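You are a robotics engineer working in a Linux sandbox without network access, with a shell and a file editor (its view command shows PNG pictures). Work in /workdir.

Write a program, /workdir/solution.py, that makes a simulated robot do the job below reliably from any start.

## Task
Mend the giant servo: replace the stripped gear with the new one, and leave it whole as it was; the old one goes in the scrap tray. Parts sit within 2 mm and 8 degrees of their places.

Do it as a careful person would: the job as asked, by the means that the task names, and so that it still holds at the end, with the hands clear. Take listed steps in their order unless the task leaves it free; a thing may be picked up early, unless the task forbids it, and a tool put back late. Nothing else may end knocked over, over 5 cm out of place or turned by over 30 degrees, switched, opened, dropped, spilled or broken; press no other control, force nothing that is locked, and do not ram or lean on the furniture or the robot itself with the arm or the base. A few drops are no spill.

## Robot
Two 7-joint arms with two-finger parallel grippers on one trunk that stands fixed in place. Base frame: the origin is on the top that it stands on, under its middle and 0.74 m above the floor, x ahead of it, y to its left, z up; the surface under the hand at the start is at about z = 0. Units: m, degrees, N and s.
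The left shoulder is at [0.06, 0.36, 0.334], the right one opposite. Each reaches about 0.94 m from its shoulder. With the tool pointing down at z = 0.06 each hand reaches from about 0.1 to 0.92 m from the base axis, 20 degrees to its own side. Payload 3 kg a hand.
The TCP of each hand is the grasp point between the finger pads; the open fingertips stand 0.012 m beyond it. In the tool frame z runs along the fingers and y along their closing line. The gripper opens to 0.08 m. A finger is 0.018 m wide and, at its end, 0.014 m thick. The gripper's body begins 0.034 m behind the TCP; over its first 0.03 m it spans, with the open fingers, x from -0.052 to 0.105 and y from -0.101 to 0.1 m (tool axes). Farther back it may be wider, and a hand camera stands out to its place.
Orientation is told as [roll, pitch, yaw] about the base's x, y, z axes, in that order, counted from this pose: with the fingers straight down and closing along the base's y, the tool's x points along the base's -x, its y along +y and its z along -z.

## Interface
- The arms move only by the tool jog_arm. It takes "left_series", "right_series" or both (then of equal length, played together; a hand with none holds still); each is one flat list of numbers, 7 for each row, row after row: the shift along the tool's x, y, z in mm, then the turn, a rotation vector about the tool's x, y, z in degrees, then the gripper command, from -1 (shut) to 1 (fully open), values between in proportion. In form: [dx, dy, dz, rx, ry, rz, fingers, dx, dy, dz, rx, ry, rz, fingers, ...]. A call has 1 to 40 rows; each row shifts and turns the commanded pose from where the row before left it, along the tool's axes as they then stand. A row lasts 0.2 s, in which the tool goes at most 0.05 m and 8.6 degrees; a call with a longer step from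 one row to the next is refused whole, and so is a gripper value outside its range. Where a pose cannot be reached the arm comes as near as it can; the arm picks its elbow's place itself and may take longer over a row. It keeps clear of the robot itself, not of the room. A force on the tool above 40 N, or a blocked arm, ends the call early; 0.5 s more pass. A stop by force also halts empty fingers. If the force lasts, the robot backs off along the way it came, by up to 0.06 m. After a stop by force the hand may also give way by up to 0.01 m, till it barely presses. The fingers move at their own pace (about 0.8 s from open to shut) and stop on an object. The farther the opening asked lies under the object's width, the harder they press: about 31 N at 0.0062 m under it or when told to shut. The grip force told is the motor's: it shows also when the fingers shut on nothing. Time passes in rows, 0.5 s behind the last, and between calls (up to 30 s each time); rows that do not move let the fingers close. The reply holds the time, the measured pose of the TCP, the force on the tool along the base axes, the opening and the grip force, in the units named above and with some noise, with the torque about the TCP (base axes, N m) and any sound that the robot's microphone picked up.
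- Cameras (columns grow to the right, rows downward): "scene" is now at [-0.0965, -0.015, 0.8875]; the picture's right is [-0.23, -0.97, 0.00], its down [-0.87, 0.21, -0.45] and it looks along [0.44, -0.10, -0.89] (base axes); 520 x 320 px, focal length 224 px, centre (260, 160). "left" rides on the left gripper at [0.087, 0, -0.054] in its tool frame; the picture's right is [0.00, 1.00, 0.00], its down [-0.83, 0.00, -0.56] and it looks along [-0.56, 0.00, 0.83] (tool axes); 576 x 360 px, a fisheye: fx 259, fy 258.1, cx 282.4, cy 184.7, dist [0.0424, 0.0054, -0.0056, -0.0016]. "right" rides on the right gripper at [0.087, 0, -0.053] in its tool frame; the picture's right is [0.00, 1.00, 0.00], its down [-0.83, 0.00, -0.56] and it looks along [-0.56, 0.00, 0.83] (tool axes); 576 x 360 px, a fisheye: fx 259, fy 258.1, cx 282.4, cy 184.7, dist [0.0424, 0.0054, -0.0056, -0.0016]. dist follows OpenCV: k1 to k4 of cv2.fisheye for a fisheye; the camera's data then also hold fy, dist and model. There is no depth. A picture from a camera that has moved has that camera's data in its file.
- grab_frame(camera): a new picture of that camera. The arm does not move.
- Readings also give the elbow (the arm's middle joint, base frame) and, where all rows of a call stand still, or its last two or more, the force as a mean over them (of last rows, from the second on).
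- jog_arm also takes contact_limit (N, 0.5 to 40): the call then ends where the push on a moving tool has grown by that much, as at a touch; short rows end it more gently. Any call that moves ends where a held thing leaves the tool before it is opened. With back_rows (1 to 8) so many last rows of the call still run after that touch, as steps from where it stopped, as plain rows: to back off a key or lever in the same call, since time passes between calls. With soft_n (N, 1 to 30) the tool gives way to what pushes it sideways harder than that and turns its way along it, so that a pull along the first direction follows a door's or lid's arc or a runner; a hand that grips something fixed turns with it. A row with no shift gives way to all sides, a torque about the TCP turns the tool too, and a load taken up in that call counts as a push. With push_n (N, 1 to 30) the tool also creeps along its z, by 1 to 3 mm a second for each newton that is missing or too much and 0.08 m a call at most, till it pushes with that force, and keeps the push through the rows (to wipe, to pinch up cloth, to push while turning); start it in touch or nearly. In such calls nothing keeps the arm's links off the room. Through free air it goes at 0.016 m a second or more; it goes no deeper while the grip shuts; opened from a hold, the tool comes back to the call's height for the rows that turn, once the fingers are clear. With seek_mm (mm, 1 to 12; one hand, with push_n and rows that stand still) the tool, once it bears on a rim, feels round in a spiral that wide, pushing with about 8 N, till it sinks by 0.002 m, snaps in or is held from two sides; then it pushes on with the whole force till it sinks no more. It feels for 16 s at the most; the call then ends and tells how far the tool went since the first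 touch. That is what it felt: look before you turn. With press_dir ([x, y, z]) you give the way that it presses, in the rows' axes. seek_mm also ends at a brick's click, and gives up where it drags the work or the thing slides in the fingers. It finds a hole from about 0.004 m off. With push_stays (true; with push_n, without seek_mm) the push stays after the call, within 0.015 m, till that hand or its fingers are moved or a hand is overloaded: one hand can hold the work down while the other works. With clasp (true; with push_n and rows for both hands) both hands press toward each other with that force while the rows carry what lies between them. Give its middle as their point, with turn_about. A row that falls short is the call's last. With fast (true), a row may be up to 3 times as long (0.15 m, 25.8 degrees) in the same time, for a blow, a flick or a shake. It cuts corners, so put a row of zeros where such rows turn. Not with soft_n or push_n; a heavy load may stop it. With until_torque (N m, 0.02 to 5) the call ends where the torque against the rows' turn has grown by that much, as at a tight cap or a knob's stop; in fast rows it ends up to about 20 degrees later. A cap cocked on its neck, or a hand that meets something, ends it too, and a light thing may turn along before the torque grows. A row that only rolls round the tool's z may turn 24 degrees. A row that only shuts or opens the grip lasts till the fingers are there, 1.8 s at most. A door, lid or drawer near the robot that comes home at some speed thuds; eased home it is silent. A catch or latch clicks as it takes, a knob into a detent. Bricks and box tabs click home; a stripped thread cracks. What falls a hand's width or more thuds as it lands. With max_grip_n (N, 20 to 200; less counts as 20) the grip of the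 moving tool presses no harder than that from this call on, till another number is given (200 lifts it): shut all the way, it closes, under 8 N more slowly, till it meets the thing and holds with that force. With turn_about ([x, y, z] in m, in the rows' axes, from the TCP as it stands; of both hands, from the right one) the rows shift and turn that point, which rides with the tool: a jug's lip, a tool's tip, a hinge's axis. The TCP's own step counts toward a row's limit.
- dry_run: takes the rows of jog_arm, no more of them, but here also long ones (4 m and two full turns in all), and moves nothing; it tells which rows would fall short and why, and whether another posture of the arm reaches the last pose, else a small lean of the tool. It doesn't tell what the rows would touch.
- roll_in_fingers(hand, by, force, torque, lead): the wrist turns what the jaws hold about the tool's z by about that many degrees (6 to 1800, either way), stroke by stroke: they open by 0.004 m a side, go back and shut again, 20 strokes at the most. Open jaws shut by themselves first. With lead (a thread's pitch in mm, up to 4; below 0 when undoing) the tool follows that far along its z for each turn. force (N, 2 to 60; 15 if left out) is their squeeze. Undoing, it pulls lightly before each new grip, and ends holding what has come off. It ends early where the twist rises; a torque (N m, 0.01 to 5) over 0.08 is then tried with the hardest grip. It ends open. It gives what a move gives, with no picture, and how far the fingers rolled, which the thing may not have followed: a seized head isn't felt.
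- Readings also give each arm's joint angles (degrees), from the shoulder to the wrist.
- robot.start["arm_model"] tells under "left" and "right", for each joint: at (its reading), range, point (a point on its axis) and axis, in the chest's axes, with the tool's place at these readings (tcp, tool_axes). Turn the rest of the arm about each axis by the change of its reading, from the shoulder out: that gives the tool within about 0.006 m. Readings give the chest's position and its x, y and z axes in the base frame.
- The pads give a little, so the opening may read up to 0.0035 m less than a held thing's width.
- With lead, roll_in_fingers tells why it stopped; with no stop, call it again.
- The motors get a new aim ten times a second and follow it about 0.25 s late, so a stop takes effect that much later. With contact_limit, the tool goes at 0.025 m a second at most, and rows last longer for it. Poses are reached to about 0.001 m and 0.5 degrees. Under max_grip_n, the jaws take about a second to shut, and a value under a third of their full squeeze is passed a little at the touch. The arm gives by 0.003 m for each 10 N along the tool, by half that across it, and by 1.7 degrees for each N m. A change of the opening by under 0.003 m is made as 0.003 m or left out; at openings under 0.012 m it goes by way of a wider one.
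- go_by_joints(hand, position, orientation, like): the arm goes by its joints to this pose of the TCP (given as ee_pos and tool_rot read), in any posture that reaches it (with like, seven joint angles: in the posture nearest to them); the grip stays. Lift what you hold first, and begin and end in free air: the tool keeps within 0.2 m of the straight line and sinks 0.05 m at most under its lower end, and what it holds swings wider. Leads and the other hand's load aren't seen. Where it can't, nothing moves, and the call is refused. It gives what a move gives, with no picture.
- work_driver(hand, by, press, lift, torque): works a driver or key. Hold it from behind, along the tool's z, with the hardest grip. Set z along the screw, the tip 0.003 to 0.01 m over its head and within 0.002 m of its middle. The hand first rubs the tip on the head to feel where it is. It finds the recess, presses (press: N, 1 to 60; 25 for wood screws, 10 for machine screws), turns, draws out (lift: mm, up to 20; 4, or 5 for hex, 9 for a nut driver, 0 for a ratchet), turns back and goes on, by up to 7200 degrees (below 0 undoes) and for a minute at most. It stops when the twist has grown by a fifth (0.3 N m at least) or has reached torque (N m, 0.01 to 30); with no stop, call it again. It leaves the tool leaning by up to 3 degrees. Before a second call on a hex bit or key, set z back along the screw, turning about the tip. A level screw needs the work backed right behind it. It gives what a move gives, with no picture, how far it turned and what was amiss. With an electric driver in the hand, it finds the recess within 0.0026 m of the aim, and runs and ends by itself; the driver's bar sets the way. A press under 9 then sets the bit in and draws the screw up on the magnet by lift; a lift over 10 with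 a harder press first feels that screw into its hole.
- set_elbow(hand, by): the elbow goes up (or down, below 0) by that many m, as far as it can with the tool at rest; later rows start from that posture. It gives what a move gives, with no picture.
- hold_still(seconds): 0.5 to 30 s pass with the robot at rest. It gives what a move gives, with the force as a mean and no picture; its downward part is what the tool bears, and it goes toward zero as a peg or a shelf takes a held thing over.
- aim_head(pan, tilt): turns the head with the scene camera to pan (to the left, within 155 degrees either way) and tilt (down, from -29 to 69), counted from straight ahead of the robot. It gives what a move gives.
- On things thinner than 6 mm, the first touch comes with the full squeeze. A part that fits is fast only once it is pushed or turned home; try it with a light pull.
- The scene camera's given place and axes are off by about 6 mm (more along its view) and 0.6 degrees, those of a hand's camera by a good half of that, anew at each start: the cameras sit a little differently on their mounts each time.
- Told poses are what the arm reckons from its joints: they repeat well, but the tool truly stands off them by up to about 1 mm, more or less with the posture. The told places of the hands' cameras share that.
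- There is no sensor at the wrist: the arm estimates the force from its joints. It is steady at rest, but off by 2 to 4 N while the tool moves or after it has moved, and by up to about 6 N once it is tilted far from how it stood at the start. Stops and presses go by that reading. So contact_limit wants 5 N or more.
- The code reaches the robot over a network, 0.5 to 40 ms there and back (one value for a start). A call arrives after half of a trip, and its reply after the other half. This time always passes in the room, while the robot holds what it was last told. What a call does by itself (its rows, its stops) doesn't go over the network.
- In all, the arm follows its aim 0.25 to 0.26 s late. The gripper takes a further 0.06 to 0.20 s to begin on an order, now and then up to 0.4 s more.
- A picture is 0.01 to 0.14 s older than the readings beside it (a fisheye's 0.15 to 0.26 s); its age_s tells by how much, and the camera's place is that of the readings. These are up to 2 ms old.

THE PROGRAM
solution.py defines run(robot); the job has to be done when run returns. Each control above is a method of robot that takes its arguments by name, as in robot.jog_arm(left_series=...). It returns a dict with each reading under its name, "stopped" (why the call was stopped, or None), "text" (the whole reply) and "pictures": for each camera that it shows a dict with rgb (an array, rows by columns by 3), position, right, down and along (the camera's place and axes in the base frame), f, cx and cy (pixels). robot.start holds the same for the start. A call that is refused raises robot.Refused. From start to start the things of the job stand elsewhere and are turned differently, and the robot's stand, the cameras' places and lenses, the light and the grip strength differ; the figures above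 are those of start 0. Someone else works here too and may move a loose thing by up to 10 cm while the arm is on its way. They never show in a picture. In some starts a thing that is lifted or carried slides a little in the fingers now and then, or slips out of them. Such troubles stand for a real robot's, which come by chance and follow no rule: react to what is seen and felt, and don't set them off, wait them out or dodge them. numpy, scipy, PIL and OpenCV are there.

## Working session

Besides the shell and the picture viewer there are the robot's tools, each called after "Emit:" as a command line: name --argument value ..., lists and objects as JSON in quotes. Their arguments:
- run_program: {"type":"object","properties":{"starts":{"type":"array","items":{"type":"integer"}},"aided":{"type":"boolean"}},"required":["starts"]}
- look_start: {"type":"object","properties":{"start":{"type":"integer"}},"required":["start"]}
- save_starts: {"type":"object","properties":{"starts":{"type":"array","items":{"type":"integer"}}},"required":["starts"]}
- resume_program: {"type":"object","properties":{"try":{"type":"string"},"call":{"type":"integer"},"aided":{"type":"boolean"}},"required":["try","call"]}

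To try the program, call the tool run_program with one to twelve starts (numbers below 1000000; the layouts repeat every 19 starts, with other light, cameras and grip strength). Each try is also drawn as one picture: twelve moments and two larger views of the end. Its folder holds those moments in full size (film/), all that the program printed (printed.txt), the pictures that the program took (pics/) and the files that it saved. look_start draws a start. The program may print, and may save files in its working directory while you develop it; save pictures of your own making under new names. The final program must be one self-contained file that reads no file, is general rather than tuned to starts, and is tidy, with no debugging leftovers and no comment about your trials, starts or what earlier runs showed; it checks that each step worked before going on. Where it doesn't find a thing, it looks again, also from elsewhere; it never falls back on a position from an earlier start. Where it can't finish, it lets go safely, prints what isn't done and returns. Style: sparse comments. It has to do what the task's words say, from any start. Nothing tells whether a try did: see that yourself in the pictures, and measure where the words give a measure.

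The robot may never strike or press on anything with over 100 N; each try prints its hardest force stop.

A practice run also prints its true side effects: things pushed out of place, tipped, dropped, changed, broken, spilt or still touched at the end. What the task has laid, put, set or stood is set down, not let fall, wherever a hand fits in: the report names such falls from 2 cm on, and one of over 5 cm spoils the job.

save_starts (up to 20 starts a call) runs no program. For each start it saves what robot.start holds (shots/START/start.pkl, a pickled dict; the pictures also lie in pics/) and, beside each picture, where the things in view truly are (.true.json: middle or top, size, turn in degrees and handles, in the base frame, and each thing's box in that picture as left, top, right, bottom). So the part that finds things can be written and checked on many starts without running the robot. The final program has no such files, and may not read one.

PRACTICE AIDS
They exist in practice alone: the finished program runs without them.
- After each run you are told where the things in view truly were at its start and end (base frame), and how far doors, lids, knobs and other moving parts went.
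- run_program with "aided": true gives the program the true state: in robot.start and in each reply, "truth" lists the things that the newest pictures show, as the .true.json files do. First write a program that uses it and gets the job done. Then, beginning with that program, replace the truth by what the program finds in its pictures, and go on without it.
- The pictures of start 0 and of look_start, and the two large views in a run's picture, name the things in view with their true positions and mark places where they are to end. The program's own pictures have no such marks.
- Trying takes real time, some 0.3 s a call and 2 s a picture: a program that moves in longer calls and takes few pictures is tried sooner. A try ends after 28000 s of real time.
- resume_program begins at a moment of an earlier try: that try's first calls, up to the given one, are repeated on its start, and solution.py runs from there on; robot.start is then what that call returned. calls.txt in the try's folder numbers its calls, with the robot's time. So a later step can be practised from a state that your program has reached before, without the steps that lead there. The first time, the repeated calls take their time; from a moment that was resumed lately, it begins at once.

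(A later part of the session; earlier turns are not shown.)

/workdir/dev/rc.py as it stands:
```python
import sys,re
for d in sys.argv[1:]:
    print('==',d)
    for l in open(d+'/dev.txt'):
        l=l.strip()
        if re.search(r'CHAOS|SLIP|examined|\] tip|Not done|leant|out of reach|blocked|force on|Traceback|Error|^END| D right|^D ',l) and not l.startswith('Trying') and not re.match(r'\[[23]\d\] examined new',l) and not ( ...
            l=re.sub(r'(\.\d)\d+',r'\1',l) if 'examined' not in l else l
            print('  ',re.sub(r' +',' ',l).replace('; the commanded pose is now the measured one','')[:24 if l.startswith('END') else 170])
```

```bash
cd /workdir; python3 dev/rc.py runs/029*
```

```text
== runs/029_start0
   CHAOS 76 [272.9 -9.8 116.7 90.2 -0.1 0.1]
   [78] SLIP output gear chaos [272.9 -9.8 116.6 90.2 -0.1 0.1]
   CHAOS 81 [331. 82. 118.6 90.2 -0.1 0.2]
   [93] examined output gear [281.75 -99.59 20.92] 173.429 0.571 0.0 [333. 81. 26. -90. 0.]
   [93] examined output gear [276.59 -39.38 69.48] 107.51 0.392 1.0 [333. 81. 26. -90. 0.]
   [93] examined output gear [266.61 -29.5 93.26] 126.823 0.341 0.974 [333. 81. 26. -90. 0.]
   [99] examined output gear [240.43 -8.15 25.66] 95.333 0.322 1.0 [333. 81. 26. -90. 0.]
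   [105] examined output gear [201.6 -5.18 17.06] 110.862 0.325 0.602 [333. 81. 26. -90. 0.]
   [111] examined output gear [273.8 -35.77 61.83] 114.158 0.452 0.997 [333. 81. 26. -90. 0.]
   [112] tip [ 274.0 -43.6 72.4 -267.9 20. 0. ] -94.1
   [117] SLIP output gear the output gear is not in the fingers [274.1 -43.6 72.3 92.3 20. 0. ]
   [131] examined output gear [201.6 5.1 17.48] 110.714 0.331 0.6 [333. 81. 26. -90. 0.]
   [138] examined output gear [ 282.33 -100.51 19.46] 171.391 0.562 0.0 [333. 81. 26. -90. 0.]
   [138] examined output gear [274.87 -37.85 70.36] 96.329 0.396 0.997 [333. 81. 26. -90. 0.]
   [138] examined output gear [260.1 -68.58 93.04] 125.918 0.287 0.632 [333. 81. 26. -90. 0.]
   [144] examined output gear [271.53 -31.99 55.77] 116.624 0.404 0.995 [333. 81. 26. -90. 0.]
   [144] examined output gear [289.04 -46.48 13.19] 84.911 0.337 1.0 [333. 81. 26. -90. 0.]
   [144] examined output gear [257.67 -33.39 93.44] 123.239 0.309 0.993 [333. 81. 26. -90. 0.]
   [144] examined output gear [273.97 -34.21 69.63] 105.03 0.31 1.0 [333. 81. 26. -90. 0.]
   [150] examined output gear [229.74 33.49 11.65] 120.974 0.311 1.0 [333. 81. 26. -90. 0.]
   [159] examined output gear [ 282.68 -100.28 18.49] 173.345 0.555 0.0 [333. 81. 26. -90. 0.]
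   [169] examined output gear [ 253.74 -122.14 5.56] 106.725 0.366 0.827 [333. 81. 26. -90. 0.]
   [175] examined output gear [230.71 7.24 10.13] 121.357 0.332 1.0 [333. 81. 26. -90. 0.]
   [181] examined output gear [210.46 42.77 22.39] 107.579 0.326 1.0 [333. 81. 26. -90. 0.]
   [190] examined output gear [236.36 -39.21 30.32] 106.51 0.328 1.0 [333. 81. 26. -90. 0.]
   [196] examined output gear [212.81 -94.44 23.09] 116.287 0.329 1.0 [333. 81. 26. -90. 0.]
   [202] examined output gear [238.02 4.25 37.94] 92.137 0.279 0.989 [333. 81. 26. -90. 0.]
   [208] examined output gear [256.22 78.3 13.84] 99.574 0.287 1.0 [333. 81. 26. -90. 0.]
   [218] examined output gear [220.55 12.93 31.02] 68.477 0.286 1.0 [333. 81. 26. -90. 0.]
   [225] examined output gear [ 375.14 -255.9 30.95] 99.671 0.471 0.822 [333. 81. 26. -90. 0.]
   [226] tip [ 383.4 -255.7 38.6 0.8 -10. 0. ] 89.6
   [233] SLIP output gear something is in the way of the fingers [ 383.7 -256. 49.7 0.8 -10.1 -0.3]
   [244] examined output gear [210.12 -39.81 19.02] 117.176 0.331 1.0 [333. 81. 26. -90. 0.]
   [250] examined output gear [ 282.19 -100.52 20.19] 171.616 0.563 0.0 [333. 81. 26. -90. 0.]
   [250] examined output gear [299.88 -64.9 125.16] 129.281 0.312 0.902 [333. 81. 26. -90. 0.]
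   [256] examined output gear [ 335.54 -213.16 11.44] 84.395 0.408 0.794 [333. 81. 26. -90. 0.]
   [262] examined output gear [270.55 -37.36 61.05] 111.285 0.367 1.0 [333. 81. 26. -90. 0.]
   [262] examined output gear [273.4 -34.3 66.21] 105.187 0.36 1.0 [333. 81. 26. -90. 0.]
   [262] examined output gear [282.11 -44.8 30.4 ] 103.347 0.348 0.997 [333. 81. 26. -90. 0.]
   [262] examined output gear [266.38 0.67 93.27] 127.034 0.312 0.489 [333. 81. 26. -90. 0.]
   [271] examined output gear [ 362.27 -266.05 29.96] 119.88 0.345 0.717 [333. 81. 26. -90. 0.]
   [277] examined output gear [ 396.29 -240.3 9.51] 80.963 0.477 0.852 [333. 81. 26. -90. 0.]
   [278] tip [ 388.0 -240.1 35.8 -1.2 10. 0. ] -70.9
   [282] SLIP output gear something is in the way of the fingers [ 387.8 -240.7 49.9 -1.2 9.9 0. ]
   [296] examined output gear [ 335.6 -212.72 10.8 ] 85.578 0.39 0.797 [333. 81. 26. -90. 0.]
   [302] examined output gear [238.42 -40.7 40.13] 108.009 0.383 1.0 [333. 81. 26. -90. 0.]
   [312] examined output gear [ 282.16 -100.12 19.2 ] 174.578 0.592 0.0 [333. 81. 26. -90. 0.]
   [312] examined output gear [297.32 -63.51 121.98] 129.684 0.29 0.805 [333. 81. 26. -90. 0.]
   [318] examined output gear [ 380.93 -230.42 8.01] 99.495 0.481 0.967 [333. 81. 26. -90. 0.]
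   [319] tip [ 389.1 -230.7 35.8 -1.9 -10. 0. ] 89.4
   [327] SLIP output gear something is in the way of the fingers [ 389.2 -231.4 49.9 -2. -10.2 0.2]
   [340] examined output gear [ 379.69 -260.82 31.3 ] 101.414 0.44 0.837 [333. 81. 26. -90. 0.]
   [346] examined output gear [ 385.03 -241.52 6.93] 102.976 0.455 0.978 [333. 81. 26. -90. 0.]
   [347] tip [ 393.1 -241.1 35.8 2.9 -10. 0. ] 92.9
   [354] SLIP output gear something is in the way of the fingers [ 392.9 -240.6 49.6 2.8 -10.2 0. ]
   [366] examined output gear [ 386.1 -241.74 14.46] 109.01 0.461 0.961 [333. 81. 26. -90. 0.]
   [367] tip [ 394.0 -241.6 35.7 0.9 -10. 0. ] 99.0
   [373] SLIP output gear something is in the way of the fingers [ 394.2 -241.2 49.8 0.8 -10. 0. ]
   [390] examined output gear [ 401.17 -256. 10.16] 79.575 0.378 0.894 [333. 81. 26. -90. 0.]
   [396] examined output gear [ 385.83 -243.85 14.09] 108.894 0.459 0.979 [333. 81. 26. -90. 0.]
   [397] tip [ 393.7 -243.7 35.6 0.6 -10. 0. ] 98.8
   [406] SLIP output gear something is in the way of the fingers [ 394.3 -243.6 49.8 0.6 -10.3 0.1]
   [420] examined output gear [ 386.02 -258.35 8.9 ] 102.218 0.432 0.977 [333. 81. 26. -90. 0.]
   [426] examined output gear [ 388.55 -235.31 8.06] 109.229 0.456 0.955 [333. 81. 26. -90. 0.]
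   [427] tip [ 396.4 -235.3 35.7 -0.2 -10. 0. ] 99.2
   [436] SLIP output gear something is in the way of the fingers [ 396.8 -235.8 49.9 -0.5 -10.1 0.1]
   [448] examined output gear [ 383.29 -257.13 28.26] 101.597 0.485 0.865 [333. 81. 26. -90. 0.]
   [449] tip [ 391.4 -256.7 35.8 2.9 -10. 0. ] 91.5
   [456] SLIP output gear something is in the way of the fingers [ 391.1 -256.5 50.1 2.9 -10.3 0.1]
   Not done: the output gear could not be brought to its place
   END t=1071 calls=459 {'n
== runs/029_start1
   [76] SLIP output gear the output gear is not in the fingers [273.5 91.3 97.8 90.8 -0.1 0. ]
   [86] examined output gear [221.39 51.23 35.72] 126.238 0.261 0.931 [275. 91. 96. -90. 2.]
   [93] examined output gear [221.4 110.11 4.57] 83.245 0.432 1.0 [275. 91. 96. -84. 1.]
   [99] examined output gear [225.24 96.88 102.15] 65.093 0.436 0.25 [275. 91. 96. -84. 1.]
   [99] examined output gear [225.43 89.92 102.7 ] 65.334 0.41 0.292 [275. 91. 96. -84. 1.]
   [99] examined output gear [251.05 96.14 78.1 ] 101.622 0.377 0.714 [275. 91. 96. -84. 1.]
   [99] examined output gear [232.37 65.73 10.98] 111.859 0.345 0.723 [275. 91. 96. -84. 1.]
   [105] examined output gear [344.13 16.44 16.5 ] 163.572 0.566 0.0 [275. 91. 96. -84. 1.]
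   [105] examined output gear [293.86 33.22 99.37] 75.04 0.285 0.457 [275. 91. 96. -84. 1.]
   [118] examined output gear [254.3 36.37 21.41] 120.818 0.28 0.662 [275. 91. 96. -84. 1.]
   [126] examined output gear [236.5 150.36 3.5 ] 97.192 0.404 1.0 [275. 91. 96. -84. 1.]
   [132] examined output gear [252.84 -18.92 0.62] 119.049 0.266 0.844 [275. 91. 96. -82. 5.]
   [138] examined output gear [211.06 161.95 22.79] 109.243 0.49 1.0 [275. 91. 96. -82. 5.]
   [139] tip [203.8 161.9 35.7 180.1 10. 0. ] 119.2
   [143] SLIP output gear the output gear is not in the fingers [204.2 162. 35.8 180.4 10. 0. ]
   [153] examined output gear [239.83 107.08 27.02] 99.306 0.36 0.956 [275. 91. 96. -82. 5.]
   [159] examined output gear [235.11 67.56 82.18] 112.241 0.463 0.848 [275. 91. 96. -82. 5.]
   [160] tip [227.1 67.5 92.5 179.8 -20. 0. ] 92.2
   [169] SLIP output gear the output gear is not in the fingers [227.1 67.6 92.5 179.8 -19.8 0.2]
   [179] examined output gear [225.16 83.16 102.57] 66.449 0.406 0.3 [275. 91. 96. -82. 5.]
   [179] examined output gear [231.99 67.54 76.15] 110.688 0.376 0.853 [275. 91. 96. -82. 5.]
   [179] examined output gear [228.38 68.7 109.05] 64.703 0.344 0.513 [275. 91. 96. -82. 5.]
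   [179] examined output gear [269.28 60.08 6.39] 74.405 0.32 0.667 [275. 91. 96. -82. 5.]
   [186] examined output gear [220.23 131.52 5.44] 81.678 0.378 0.994 [275. 91. 96. -82. 5.]
   [192] examined output gear [246.78 86.18 28.59] 103.825 0.387 0.966 [275. 91. 96. -82. 5.]
   [192] examined output gear [231.56 75.36 51.35] 63.815 0.277 1.0 [275. 91. 96. -82. 5.]
   [198] examined output gear [223.46 59.82 19.85] 84.663 0.38 0.999 [275. 91. 96. -82. 5.]
   [207] examined output gear [254.31 36.22 22.11] 121.178 0.27 0.667 [275. 91. 96. -82. 5.]
   [215] examined output gear [212.55 145.1 24.15] 110.576 0.401 1.0 [275. 91. 96. -82. 5.]
   [222] examined output gear [206.78 175.17 29.08] 109.104 0.36 0.701 [275. 91. 96. -82. 5.]
   [228] examined output gear [253.1 -18.82 0.36] 118.794 0.273 0.851 [275. 91. 96. -82. 5.]
   X[229] t=534.7 ['right hand out of reach, approached as far as the arm can: row 25 (row 25: the arm would meet the other arm; short by 0.0 m and 4.0 degrees)']
   X[230] t=535.4 ['right hand out of reach, approached as far as the arm can: row 1 (row 1: the arm would meet the other arm; short by 0.0 m and 7.0 degrees)']
   [230] SLIP output gear a place is out of reach [341.4 269.8 297.3 28.3 0. -0.1]
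   X[232] t=537.1 ['right hand out of reach, approached as far as the arm can: row 1 (row 1: the arm would meet the other arm; short by 0.0 m and 0.0 degrees)']
   [241] examined output gear [238.45 125.29 29.22] 107.328 0.289 0.998 [275. 91. 96. -82. 5.]
   [247] examined output gear [231.66 68.27 75.16] 112.015 0.399 0.851 [275. 91. 96. -82. 5.]
   [247] examined output gear [221.45 85.59 92.43] 65.267 0.378 0.342 [275. 91. 96. -82. 5.]
   [247] examined output gear [227.03 59.89 24.35] 112.093 0.322 1.0 [275. 91. 96. -82. 5.]
   [247] examined output gear [234.58 67.71 82.53] 112.716 0.303 0.847 [275. 91. 96. -82. 5.]
   [253] examined output gear [229.71 93.42 52.42] 76.747 0.336 0.964 [275. 91. 96. -82. 5.]
   [253] examined output gear [259.05 92.34 35.12] 150.639 0.279 0.351 [275. 91. 96. -82. 5.]
   [259] examined output gear [221.17 147.75 -0.61] 84.136 0.505 1.0 [275. 91. 96. -82. 5.]
   [260] tip [229.7 147.8 36.7 0.3 -20. 0. ] 64.1
   [264] SLIP output gear something is in the way of the fingers [229.6 148.7 42.5 0.2 -19.9 0. ]
   [274] examined output gear [210.98 123.01 21.91] 111.991 0.483 0.998 [275. 91. 96. -81. 5.]
   [275] tip [204.1 123.0 36.6 179.8 20. 0. ] 131.9
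   [278] SLIP output gear something is in the way of the fingers [204.1 123.2 39.3 179.8 19.9 0.1]
   [289] examined output gear [222.61 93.92 21.37] 79.344 0.342 1.0 [275. 91. 96. -81. 5.]
   [295] examined output gear [234.9 67.69 83.2 ] 112.096 0.455 0.846 [275. 91. 96. -81. 5.]
   [296] tip [226.9 67.7 93.5 179.8 -20. 0. ] 92.0
   [301] SLIP output gear something is in the way of the fingers [227.1 67.6 96.4 179.8 -20.3 0.1]
   [312] examined output gear [220.03 99.98 6.78] 84.332 0.337 1.0 [275. 91. 96. -81. 5.]
   [318] examined output gear [230.14 65.74 72.74] 110.375 0.445 0.851 [275. 91. 96. -81. 5.]
   [318] examined output gear [232.84 66.97 79.97] 111.319 0.416 0.85 [275. 91. 96. -81. 5.]
   [318] examined output gear [249.59 76.98 41.45] 100.97 0.357 0.956 [275. 91. 96. -81. 5.]
   [318] examined output gear [224.08 74.16 101.73] 69.026 0.28 0.419 [275. 91. 96. -81. 5.]
   [325] examined output gear [206.29 79.99 27.67] 108.942 0.366 0.692 [275. 91. 96. -81. 5.]
   [333] examined output gear [219.8 142.22 6.12] 79.432 0.413 1.0 [275. 91. 96. -81. 5.]
   [341] examined output gear [254.22 51.15 38.84] 56.698 0.281 0.667 [275. 91. 96. -81. 5.]
   [355] examined output gear [219.39 144.96 0.34] 80.781 0.464 1.0 [274. 91. 96. -81. 0.]
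   [356] tip [227.8 144.9 36.8 -0.2 -20. 0. ] 60.7
   [360] SLIP output gear something is in the way of the fingers [228.2 145.4 41.7 -0.3 -20.1 0.1]
   [370] examined output gear [239.47 121.4 25.2 ] 100.389 0.369 0.985 [274. 91. 96. -81. 0.]
   [376] examined output gear [234.8 90.86 72.97] 76.435 0.34 0.77 [274. 91. 96. -81. 0.]
   [376] examined output gear [259.93 90.72 36.85] 155.152 0.328 0.358 [274. 91. 96. -81. 0.]
   [382] examined output gear [236.14 82.67 5.55] 125.796 0.345 1.0 [274. 91. 96. -81. 0.]
   [388] examined output gear [273.29 91. 95.61] 0.821 0.559 0.844 [274. 91. 96. -81. 0.]
   [400] SLIP output gear stopped in row 14 (right hand): the held thing left the tool [343.2 -30.7 49.6 90.4 0.3 -0.1]
   [410] examined output gear [342.24 -31.44 26.41] 0.575 0.765 0.966 [343. -32. 26. -78. 0.]
   [422] SLIP output gear the output gear is not in the fingers [342.7 -30.9 27.5 90.7 0.2 -0.1]
   Not done: the output gear could not be brought to its place
   END t=1029 calls=425 {'n
== runs/029_start13
   D right hand would fall short: row 6, 7 (row 6: the arm would meet the other arm; short by 0.0 m and 0.0 degrees; no clear posture reaches t
   CHAOS 88 [277.1 235.8 115.5 90.1 0. 0.1]
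   [90] SLIP brass gear chaos [277.2 235.4 116.8 90.1 -0.1 0. ]
   [104] examined brass gear [254.95 235.41 20.48] 177.161 1.049 0.91 [255. 235. 20. -93. 180.]
   [140] examined brass gear [237.09 -72.51 20.64] 0.866 0.841 0.957 [ 237. -73. 20. -133. 0.]
   CHAOS 222 [224.5 112.1 116.5 90. 0. 0.1]
   [224] SLIP brass gear chaos [224.5 112. 116.5 90. 0. 0.1]
   [234] examined brass gear [223.8 111.49 93.06] 22.777 0.798 0.921 [ 224. 111. 93. -132. 22.]
   [235] tip [ 225.0 110.5 98.8 -215.7 20. 0. ] -2.7
   [241] SLIP brass gear the brass gear is not in the fingers [225.2 108.7 98.4 143.5 20.3 0.3]
   D right hand would fall short: row 7 (row 7: the arm would meet the robot's body; short by 0.0 m and 0.0 degrees; no clear posture reaches th
   D right hand would fall short: row 6, 7 (row 6: the arm would meet the robot's body; short by 0.0 m and 2.0 degrees; no clear posture reache
   [261] examined brass gear [297.03 282.27 20.26] 1.312 0.857 0.927 [297. 282. 20. 162. 0.]
   CHAOS 272 [243. 153.1 116.3 90. 0. 0.1]
   [274] SLIP brass gear chaos [243.1 153.2 116.2 90. 0. 0.2]
   [284] examined brass gear [282.58 159.25 29.31] 61.192 0.598 0.882 [282. 158. 29. 171. 59.]
   [285] tip [282.8 160.8 36. 80. 20. 0. ] 81.1
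   [287] SLIP brass gear something is in the way of the fingers [283.2 161.2 44.1 80.2 19.9 0.4]
   [297] examined brass gear [282.34 159.19 29.11] 61.254 0.617 0.888 [282. 158. 29. 171. 59.]
   [298] tip [282.6 160.7 35.9 80.2 20. 0. ] 81.2
   [301] SLIP brass gear something is in the way of the fingers [283.3 161.9 43.3 80.6 20. 0.7]
   [311] examined brass gear [282.34 159.23 29.67] 61.814 0.657 0.885 [282. 158. 29. 171. 59.]
   [312] tip [282.6 160.8 36.0 79.3 20. 0. ] 81.8
   [314] SLIP brass gear something is in the way of the fingers [283.6 161.4 42.7 79.6 20. 0.7]
   [324] examined brass gear [282.54 159.23 29.64] 61.217 0.607 0.873 [282. 158. 29. 172. 59.]
   [325] tip [282.8 160.8 35.9 80.3 20. 0. ] 81.2
   [329] SLIP brass gear something is in the way of the fingers [283.5 161.3 42.9 80.9 19.9 1. ]
   [340] examined brass gear [282.44 159.27 29.59] 60.717 0.663 0.87 [282. 158. 29. 172. 59.]
   [341] tip [282.7 160.8 35.9 80.2 20. 0. ] 80.7
   [346] SLIP brass gear something is in the way of the fingers [284. 161.4 42.7 80.3 20.2 0.2]
   [356] examined brass gear [282.24 159.32 29.96] 60.819 0.658 0.878 [282. 158. 29. 172. 59.]
   [357] tip [282.5 160.8 35.9 -99.9 -20. 0. ] -80.8
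   [361] SLIP brass gear something is in the way of the fingers [282.9 161.5 43.2 260.2 -20. -0.5]
   [375] examined brass gear [282.33 159.22 29.89] 60.866 0.627 0.907 [282. 158. 29. 172. 59.]
   [376] tip [282.6 160.7 35.9 80.2 20. 0. ] 80.8
   [381] SLIP brass gear something is in the way of the fingers [283.9 160.9 42.4 80.8 20.2 0.7]
   Not done: the brass gear could not be brought to its place
   END t=694 calls=384 {'ne
== runs/029_start15
   CHAOS 33 [284.5 0.9 86.1 89.8 0. 0.2]
   [35] SLIP wheel chaos [285.7 0.7 86.2 89.8 0. 0.2]
   [45] examined wheel [286.34 0.65 21.9 ] 0.56 1.032 1.0 [286. 0. 22. -90. 0.]
   CHAOS 57 [285.5 1.1 41.1 89.7 -0.1 0.1]
   [59] SLIP wheel chaos [285.7 1. 40.7 89.7 0. 0.1]
   [69] examined wheel [276.52 -0.11 21.6 ] 1.167 1.035 1.0 [276. -1. 22. -92. 0.]
   CHAOS 147 [ 355.3 -140.3 92.1 -0.1 -0.1 0.2]
   [149] SLIP stripped gear chaos [ 355.3 -140.3 92. -0.1 -0.1 0.2]
   END t=391 calls=256 {'ne
== runs/029_start3
   CHAOS 99 [286.3 182.1 115.8 90.2 0. 0.1]
   [101] SLIP brass gear chaos [286.2 181.9 115.6 90.2 0. 0.1]
   [117] examined brass gear [287.2 182.19 20.33] 3.5 0.764 0.753 [286. 181. 20. -90. 0.]
   CHAOS 147 [ 306.8 -190.7 68.4 0. -0.1 0.1]
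   [149] SLIP stripped gear chaos [ 306.7 -190.7 68.6 0. -0.1 0.1]
   CHAOS 175 [205.4 -89.5 93.4 90. 0.1 0. ]
   [177] SLIP new gear chaos [205.2 -89.2 94.3 90. 0.1 -0.1]
   [187] examined new gear [211.86 -95.15 28.86] 50.526 0.562 0.603 [ 211. -97. 28. -107. 50.]
   [188] tip [210.6 -93.6 32.5 130.6 0. 0. ] 50.5
   D right hand would fall short: row 6 (row 6: the arm would meet the other arm; short by 0.0 m and 8.0 degrees; another posture of the arm re
   D right hand would fall short: row 6 (row 6: the arm would meet the other arm; short by 0.0 m and 10.0 degrees; another posture of the arm r
   D right hand would fall short: row 6 (row 6: the arm would meet the other arm; short by 0.0 m and 10.0 degrees; another posture of the arm r
   D right hand would fall short: row 5 (row 5: the arm would meet the other arm; short by 0.0 m and 3.0 degrees; another posture of the arm re
   D right hand would fall short: row 6 (row 6: the arm would meet the other arm; short by 0.0 m and 8.0 degrees; another posture of the arm re
   D right hand would fall short: row 5, 6, 7 (row 5: the arm would meet the other arm; short by 0.0 m and 4.0 degrees; no clear posture reache
   [217] examined new gear [ 236.69 -181.75 20.68] 0.641 0.897 0.681 [ 236. -183. 20. -134. 0.]
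   END t=468 calls=317 {'ne
== runs/029_start4
   CHAOS 57 [304.7 70.4 146.6 90. 0.1 0.2]
   [59] SLIP cover chaos [304.6 70.5 146.5 90. 0.2 0.2]
   [74] examined cover [390.67 61.75 32. ] 89.774 1.025 0.979 [390. 63. 33. -60. 90.]
   [75] tip [391. 61.9 33.6 29.8 -10. 0. ] 79.7
   [98] examined cover [349.76 -32.69 28.57] 0.256 1.262 0.97 [350. -32. 29. 0. 0.]
   CHAOS 113 [348.1 -36.4 54.4 89.9 -0.1 0.2]
   [115] SLIP cover chaos [348.6 -36.4 54.5 89.9 -0.1 0.2]
   [125] examined cover [347.56 -36.93 28.51] 0.278 1.266 0.962 [347. -36. 29. -90. 0.]
   [155] SLIP output gear stopped in row 15 (right hand): the held thing left the tool [349. 204.3 39.9 90. -0.1 0.1]
   CHAOS 158 [348.7 203.2 40. 90. 0. 0.1]
   [180] examined output gear [243.08 84.56 34.48] 96.492 0.359 0.956 [ 349. 233. 26. -100. 0.]
   [190] examined output gear [218.86 132.57 1.98] 76.573 0.317 1.0 [ 349. 233. 26. -100. 0.]
   [196] examined output gear [275.11 108.92 88.59] 0.853 0.601 0.076 [ 349. 233. 26. -100. 0.]
   [196] examined output gear [298.51 81.02 13.29] 106.772 0.395 0.912 [ 349. 233. 26. -100. 0.]
   [196] examined output gear [284.27 87.46 56.98] 85.714 0.35 0.827 [ 349. 233. 26. -100. 0.]
   [196] examined output gear [276.2 75.78 67.51] 117.06 0.328 0.996 [ 349. 233. 26. -100. 0.]
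   [204] examined output gear [349.09 232.6 25.95] 2.24 0.82 0.85 [ 349. 233. 26. -100. 0.]
   [348] SLIP wheel the wheel does not go on [274.5 94.9 114.3 89.3 -0.3 0. ]
   [364] examined wheel [290.88 -0.05 21.5 ] 1.991 1.045 1.0 [290. 1. 22. -89. 0.]
   END t=691 calls=388 {'ne
```

```bash
cd /workdir; ls; ls dev; wc -l dev/a_vision.py dev/b_hand.py dev/c_job.py dev/wrap.py; cat dev/mk.sh dev/mkc.sh dev/mkx.sh; cat dev/x4.py; cat dev/wrap.py
```

```text
__pycache__
dev
pics
runs
shots
solution.py
start0
a_vision.py
b_hand.py
base.py
c_job.py
cal0.npy
cal0.py
cal1.py
el.py
ev.py
geo.py
ins.py
kin.py
lat.py
mk.sh
mkc.sh
mkx.sh
mont.py
mpk.py
off.py
rc.py
sh.py
t1.py
t2.py
t3.py
t4.py
t5.py
t6.py
t7.py
t8.py
v2
v3
vis.py
wrap.py
x1.py
x2.py
x3.py
x4.py
  456 dev/a_vision.py
  173 dev/b_hand.py
  525 dev/c_job.py
  112 dev/wrap.py
 1266 total
cd /workdir/dev; cat a_vision.py b_hand.py c_job.py wrap.py > ../solution.py; python3 -m py_compile ../solution.py; wc -l ../solution.py
cd /workdir/dev; sed "s/SALT/$1/" x4.py > /tmp/x4.py; cat a_vision.py b_hand.py c_job.py /tmp/x4.py wrap.py > ../solution.py; python3 -m py_compile ../solution.py
cd /workdir/dev
python3 - "$2" > /tmp/mount.py <<'P'
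import sys,json
m=[0]*6
if sys.argv[1]:
    for e in json.load(open('../runs/%s/log.json'%sys.argv[1])):
        for n in e.get('notes',[]):
            if n[0]=='servo' and len(n)>3: m=n[3]
print('\nMOUNT =',m)
P
cat a_vision.py b_hand.py c_job.py $1 /tmp/mount.py wrap.py > ../solution.py; python3 -m py_compile ../solution.py


def chaos(spy, salt=SALT, drops=3):
    """Practice only: lets carried parts fall, to exercise the recovery."""
    rng = np.random.default_rng(int(abs(spy.start["right_ee_pos"][0]) * 1e4) + salt)
    when = set(rng.choice(11, drops, replace=False).tolist())
    count = [0]
    plain = Hand.go

    def go(self, *goals, pace=25):
        if len(self.load) and self.side == "right" and len(goals) == 3 and self.width > 3 and goals[-1][2] < 300:
            count[0] += 1
            if count[0] - 1 in when:
                aims = self.path(goals, pace)
                self.jog(aims[:1 + rng.integers(len(aims))])
                print("CHAOS", spy.n, self.at)
                self.open(self.width + 3)
                self.open(0)
                raise Trouble("chaos")
        return plain(self, *goals, pace=pace)

    Hand.go = go


import json, traceback, builtins
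_f = open("dev.txt", "w")


def print(*a):
    builtins.print(*a, file=_f, flush=True)
    if str(a[0]).startswith(("Not", "Done", "Traceback")):
        builtins.print(*[str(v)[-300:] if str(a[0])[0] != "D" else "Done" for v in a])


np.set_printoptions(precision=2, suppress=True, linewidth=220)
NAMES = ("servo wheel", "gear cover", "output gear", "brass gear", "stripped gear", "new gear", "giant servo", "scrap tray", "giant servo leaflet")


class Spy:
    def __init__(s, robot):
        s.r, s.start, s.Refused, s.n, s.known, s.log, s.last = robot, robot.start, robot.Refused, 0, {}, [], robot.start
        s.see(robot.start)

    def see(s, rep):
        for t in rep.get("truth", []):
            if t["name"] in NAMES and "centre" in t:
                now = [round(1000 * v) for v in t["centre"]] + [t.get("yaw"), t.get("tilt")]
                old = s.known.get(t["name"])
                if old != now:
                    p = np.array(s.last["right_ee_pos"]) * 1000
                    rel = np.array(now[:3]) - p
                    print("      T[%d] %s %s" % (s.n, t["name"], now), "rel %s" % rel.round(1) if np.linalg.norm(rel) < 30 else "")
                s.known[t["name"]] = now

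    def __getattr__(s, name):
        def call(**k):
            rep = getattr(s.r, name)(**k)
            s.n += 1
            if name == "dry_run" and "fall short" in rep["text"]:
                print("      D", rep["text"][:140])
            if "right_ee_pos" in rep and name != "dry_run":
                s.last = rep
                extra = [l[:150] for l in rep["text"].split("\n") if not l.startswith(("left_", "right_", "chest", "head", "clock", "right joints", "left joints", "truth", "stops so far", "hardest press")) and "as much as was asked" not in l and name != "set_elbow"]
                if extra:
                    print("      X[%d] t=%.1f" % (s.n, rep["clock"]), extra)
            s.see(rep)
            s.log.append(dict(n=s.n, call=name, args={a: b for a, b in k.items() if "series" not in a}, truth=dict(s.known),
                              read={a: b for a, b in s.last.items() if a.startswith("right_") or a == "clock"}))
            return rep
        return call


def note(self, *a):
    print("[%d]" % self.robot.n, *[np.round(v, 3) if isinstance(v, (float, np.floating)) else v for v in a])
    self.robot.log[-1].setdefault("notes", []).append([v.tolist() if hasattr(v, "tolist") else v for v in a])


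Job.note = note
LONG = {"wheel": "servo wheel", "cover": "gear cover"}


def fake_search(self, part):
    self.survey()
    t = self.true(LONG.get(part.name, part.name))
    self.note("LIES", t)
    part.pose = pose_at(*t[:2], t[2] - part.height / 2, t[3] + 180)
    if t[4] > 170:
        part.pose = pose_at(*t[:2], t[2] + part.height / 2, t[3] + 180, 0, 180)
    elif t[4] > 7:
        raise RuntimeError("tilted")
    part.seated = np.linalg.norm(part.pose[:3] - self.seat(part)[:3]) < 4 and t[4] < 7 and part is not self.new


def restore(robot, mount):
    job = Job(robot)
    h = job.hand
    h.mount = np.array(mount, float)
    h.opening = h.width
    h.go(pose_at(*h.aim[:2], 200, h.aim[3]), pose_at(340, 60, 320), pace=45)
    h.look()
    s = job.true("giant servo")
    job.servo, job.board = pose_at(s[0], s[1], 0, s[3] + 180), pose_at(s[0] + 40, s[1], MAT)
    job.tray = pose_at(*job.true("scrap tray")[:2], 37)
    job.fixtures.append((pose_at(s[0] - 20, s[1] - 150, 25), (6, 6), 40))
    for part in job.parts:
        if LONG.get(part.name, part.name) in robot.known:
            t = job.true(LONG.get(part.name, part.name))
            part.pose = pose_at(*t[:2], t[2] - part.height / 2, t[3] + 180)
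            part.seated = t[2] > 60
    job.note("servo", job.servo, 0, h.mount)
    return job


if not hasattr(Job, "search"):
    Job.search = fake_search
Job.true = lambda self, name: np.array(self.robot.known.get(LONG.get(name, name), []), float)
_run = globals().get("run") or (lambda robot: Job(robot).mend())


def run(robot):
    spy = Spy(robot)
    if "chaos" in globals():
        chaos(spy)
    try:
        _run(spy)
    except Exception:
        print(traceback.format_exc()[-700:])
        try:
            spy.grab_frame(camera="right")
            spy.grab_frame(camera="scene")
        except Exception:
            pass
    print("END t=%.0f calls=%d" % (spy.last["clock"], spy.n), spy.known)
    json.dump(spy.log, open("log.json", "w"))
```

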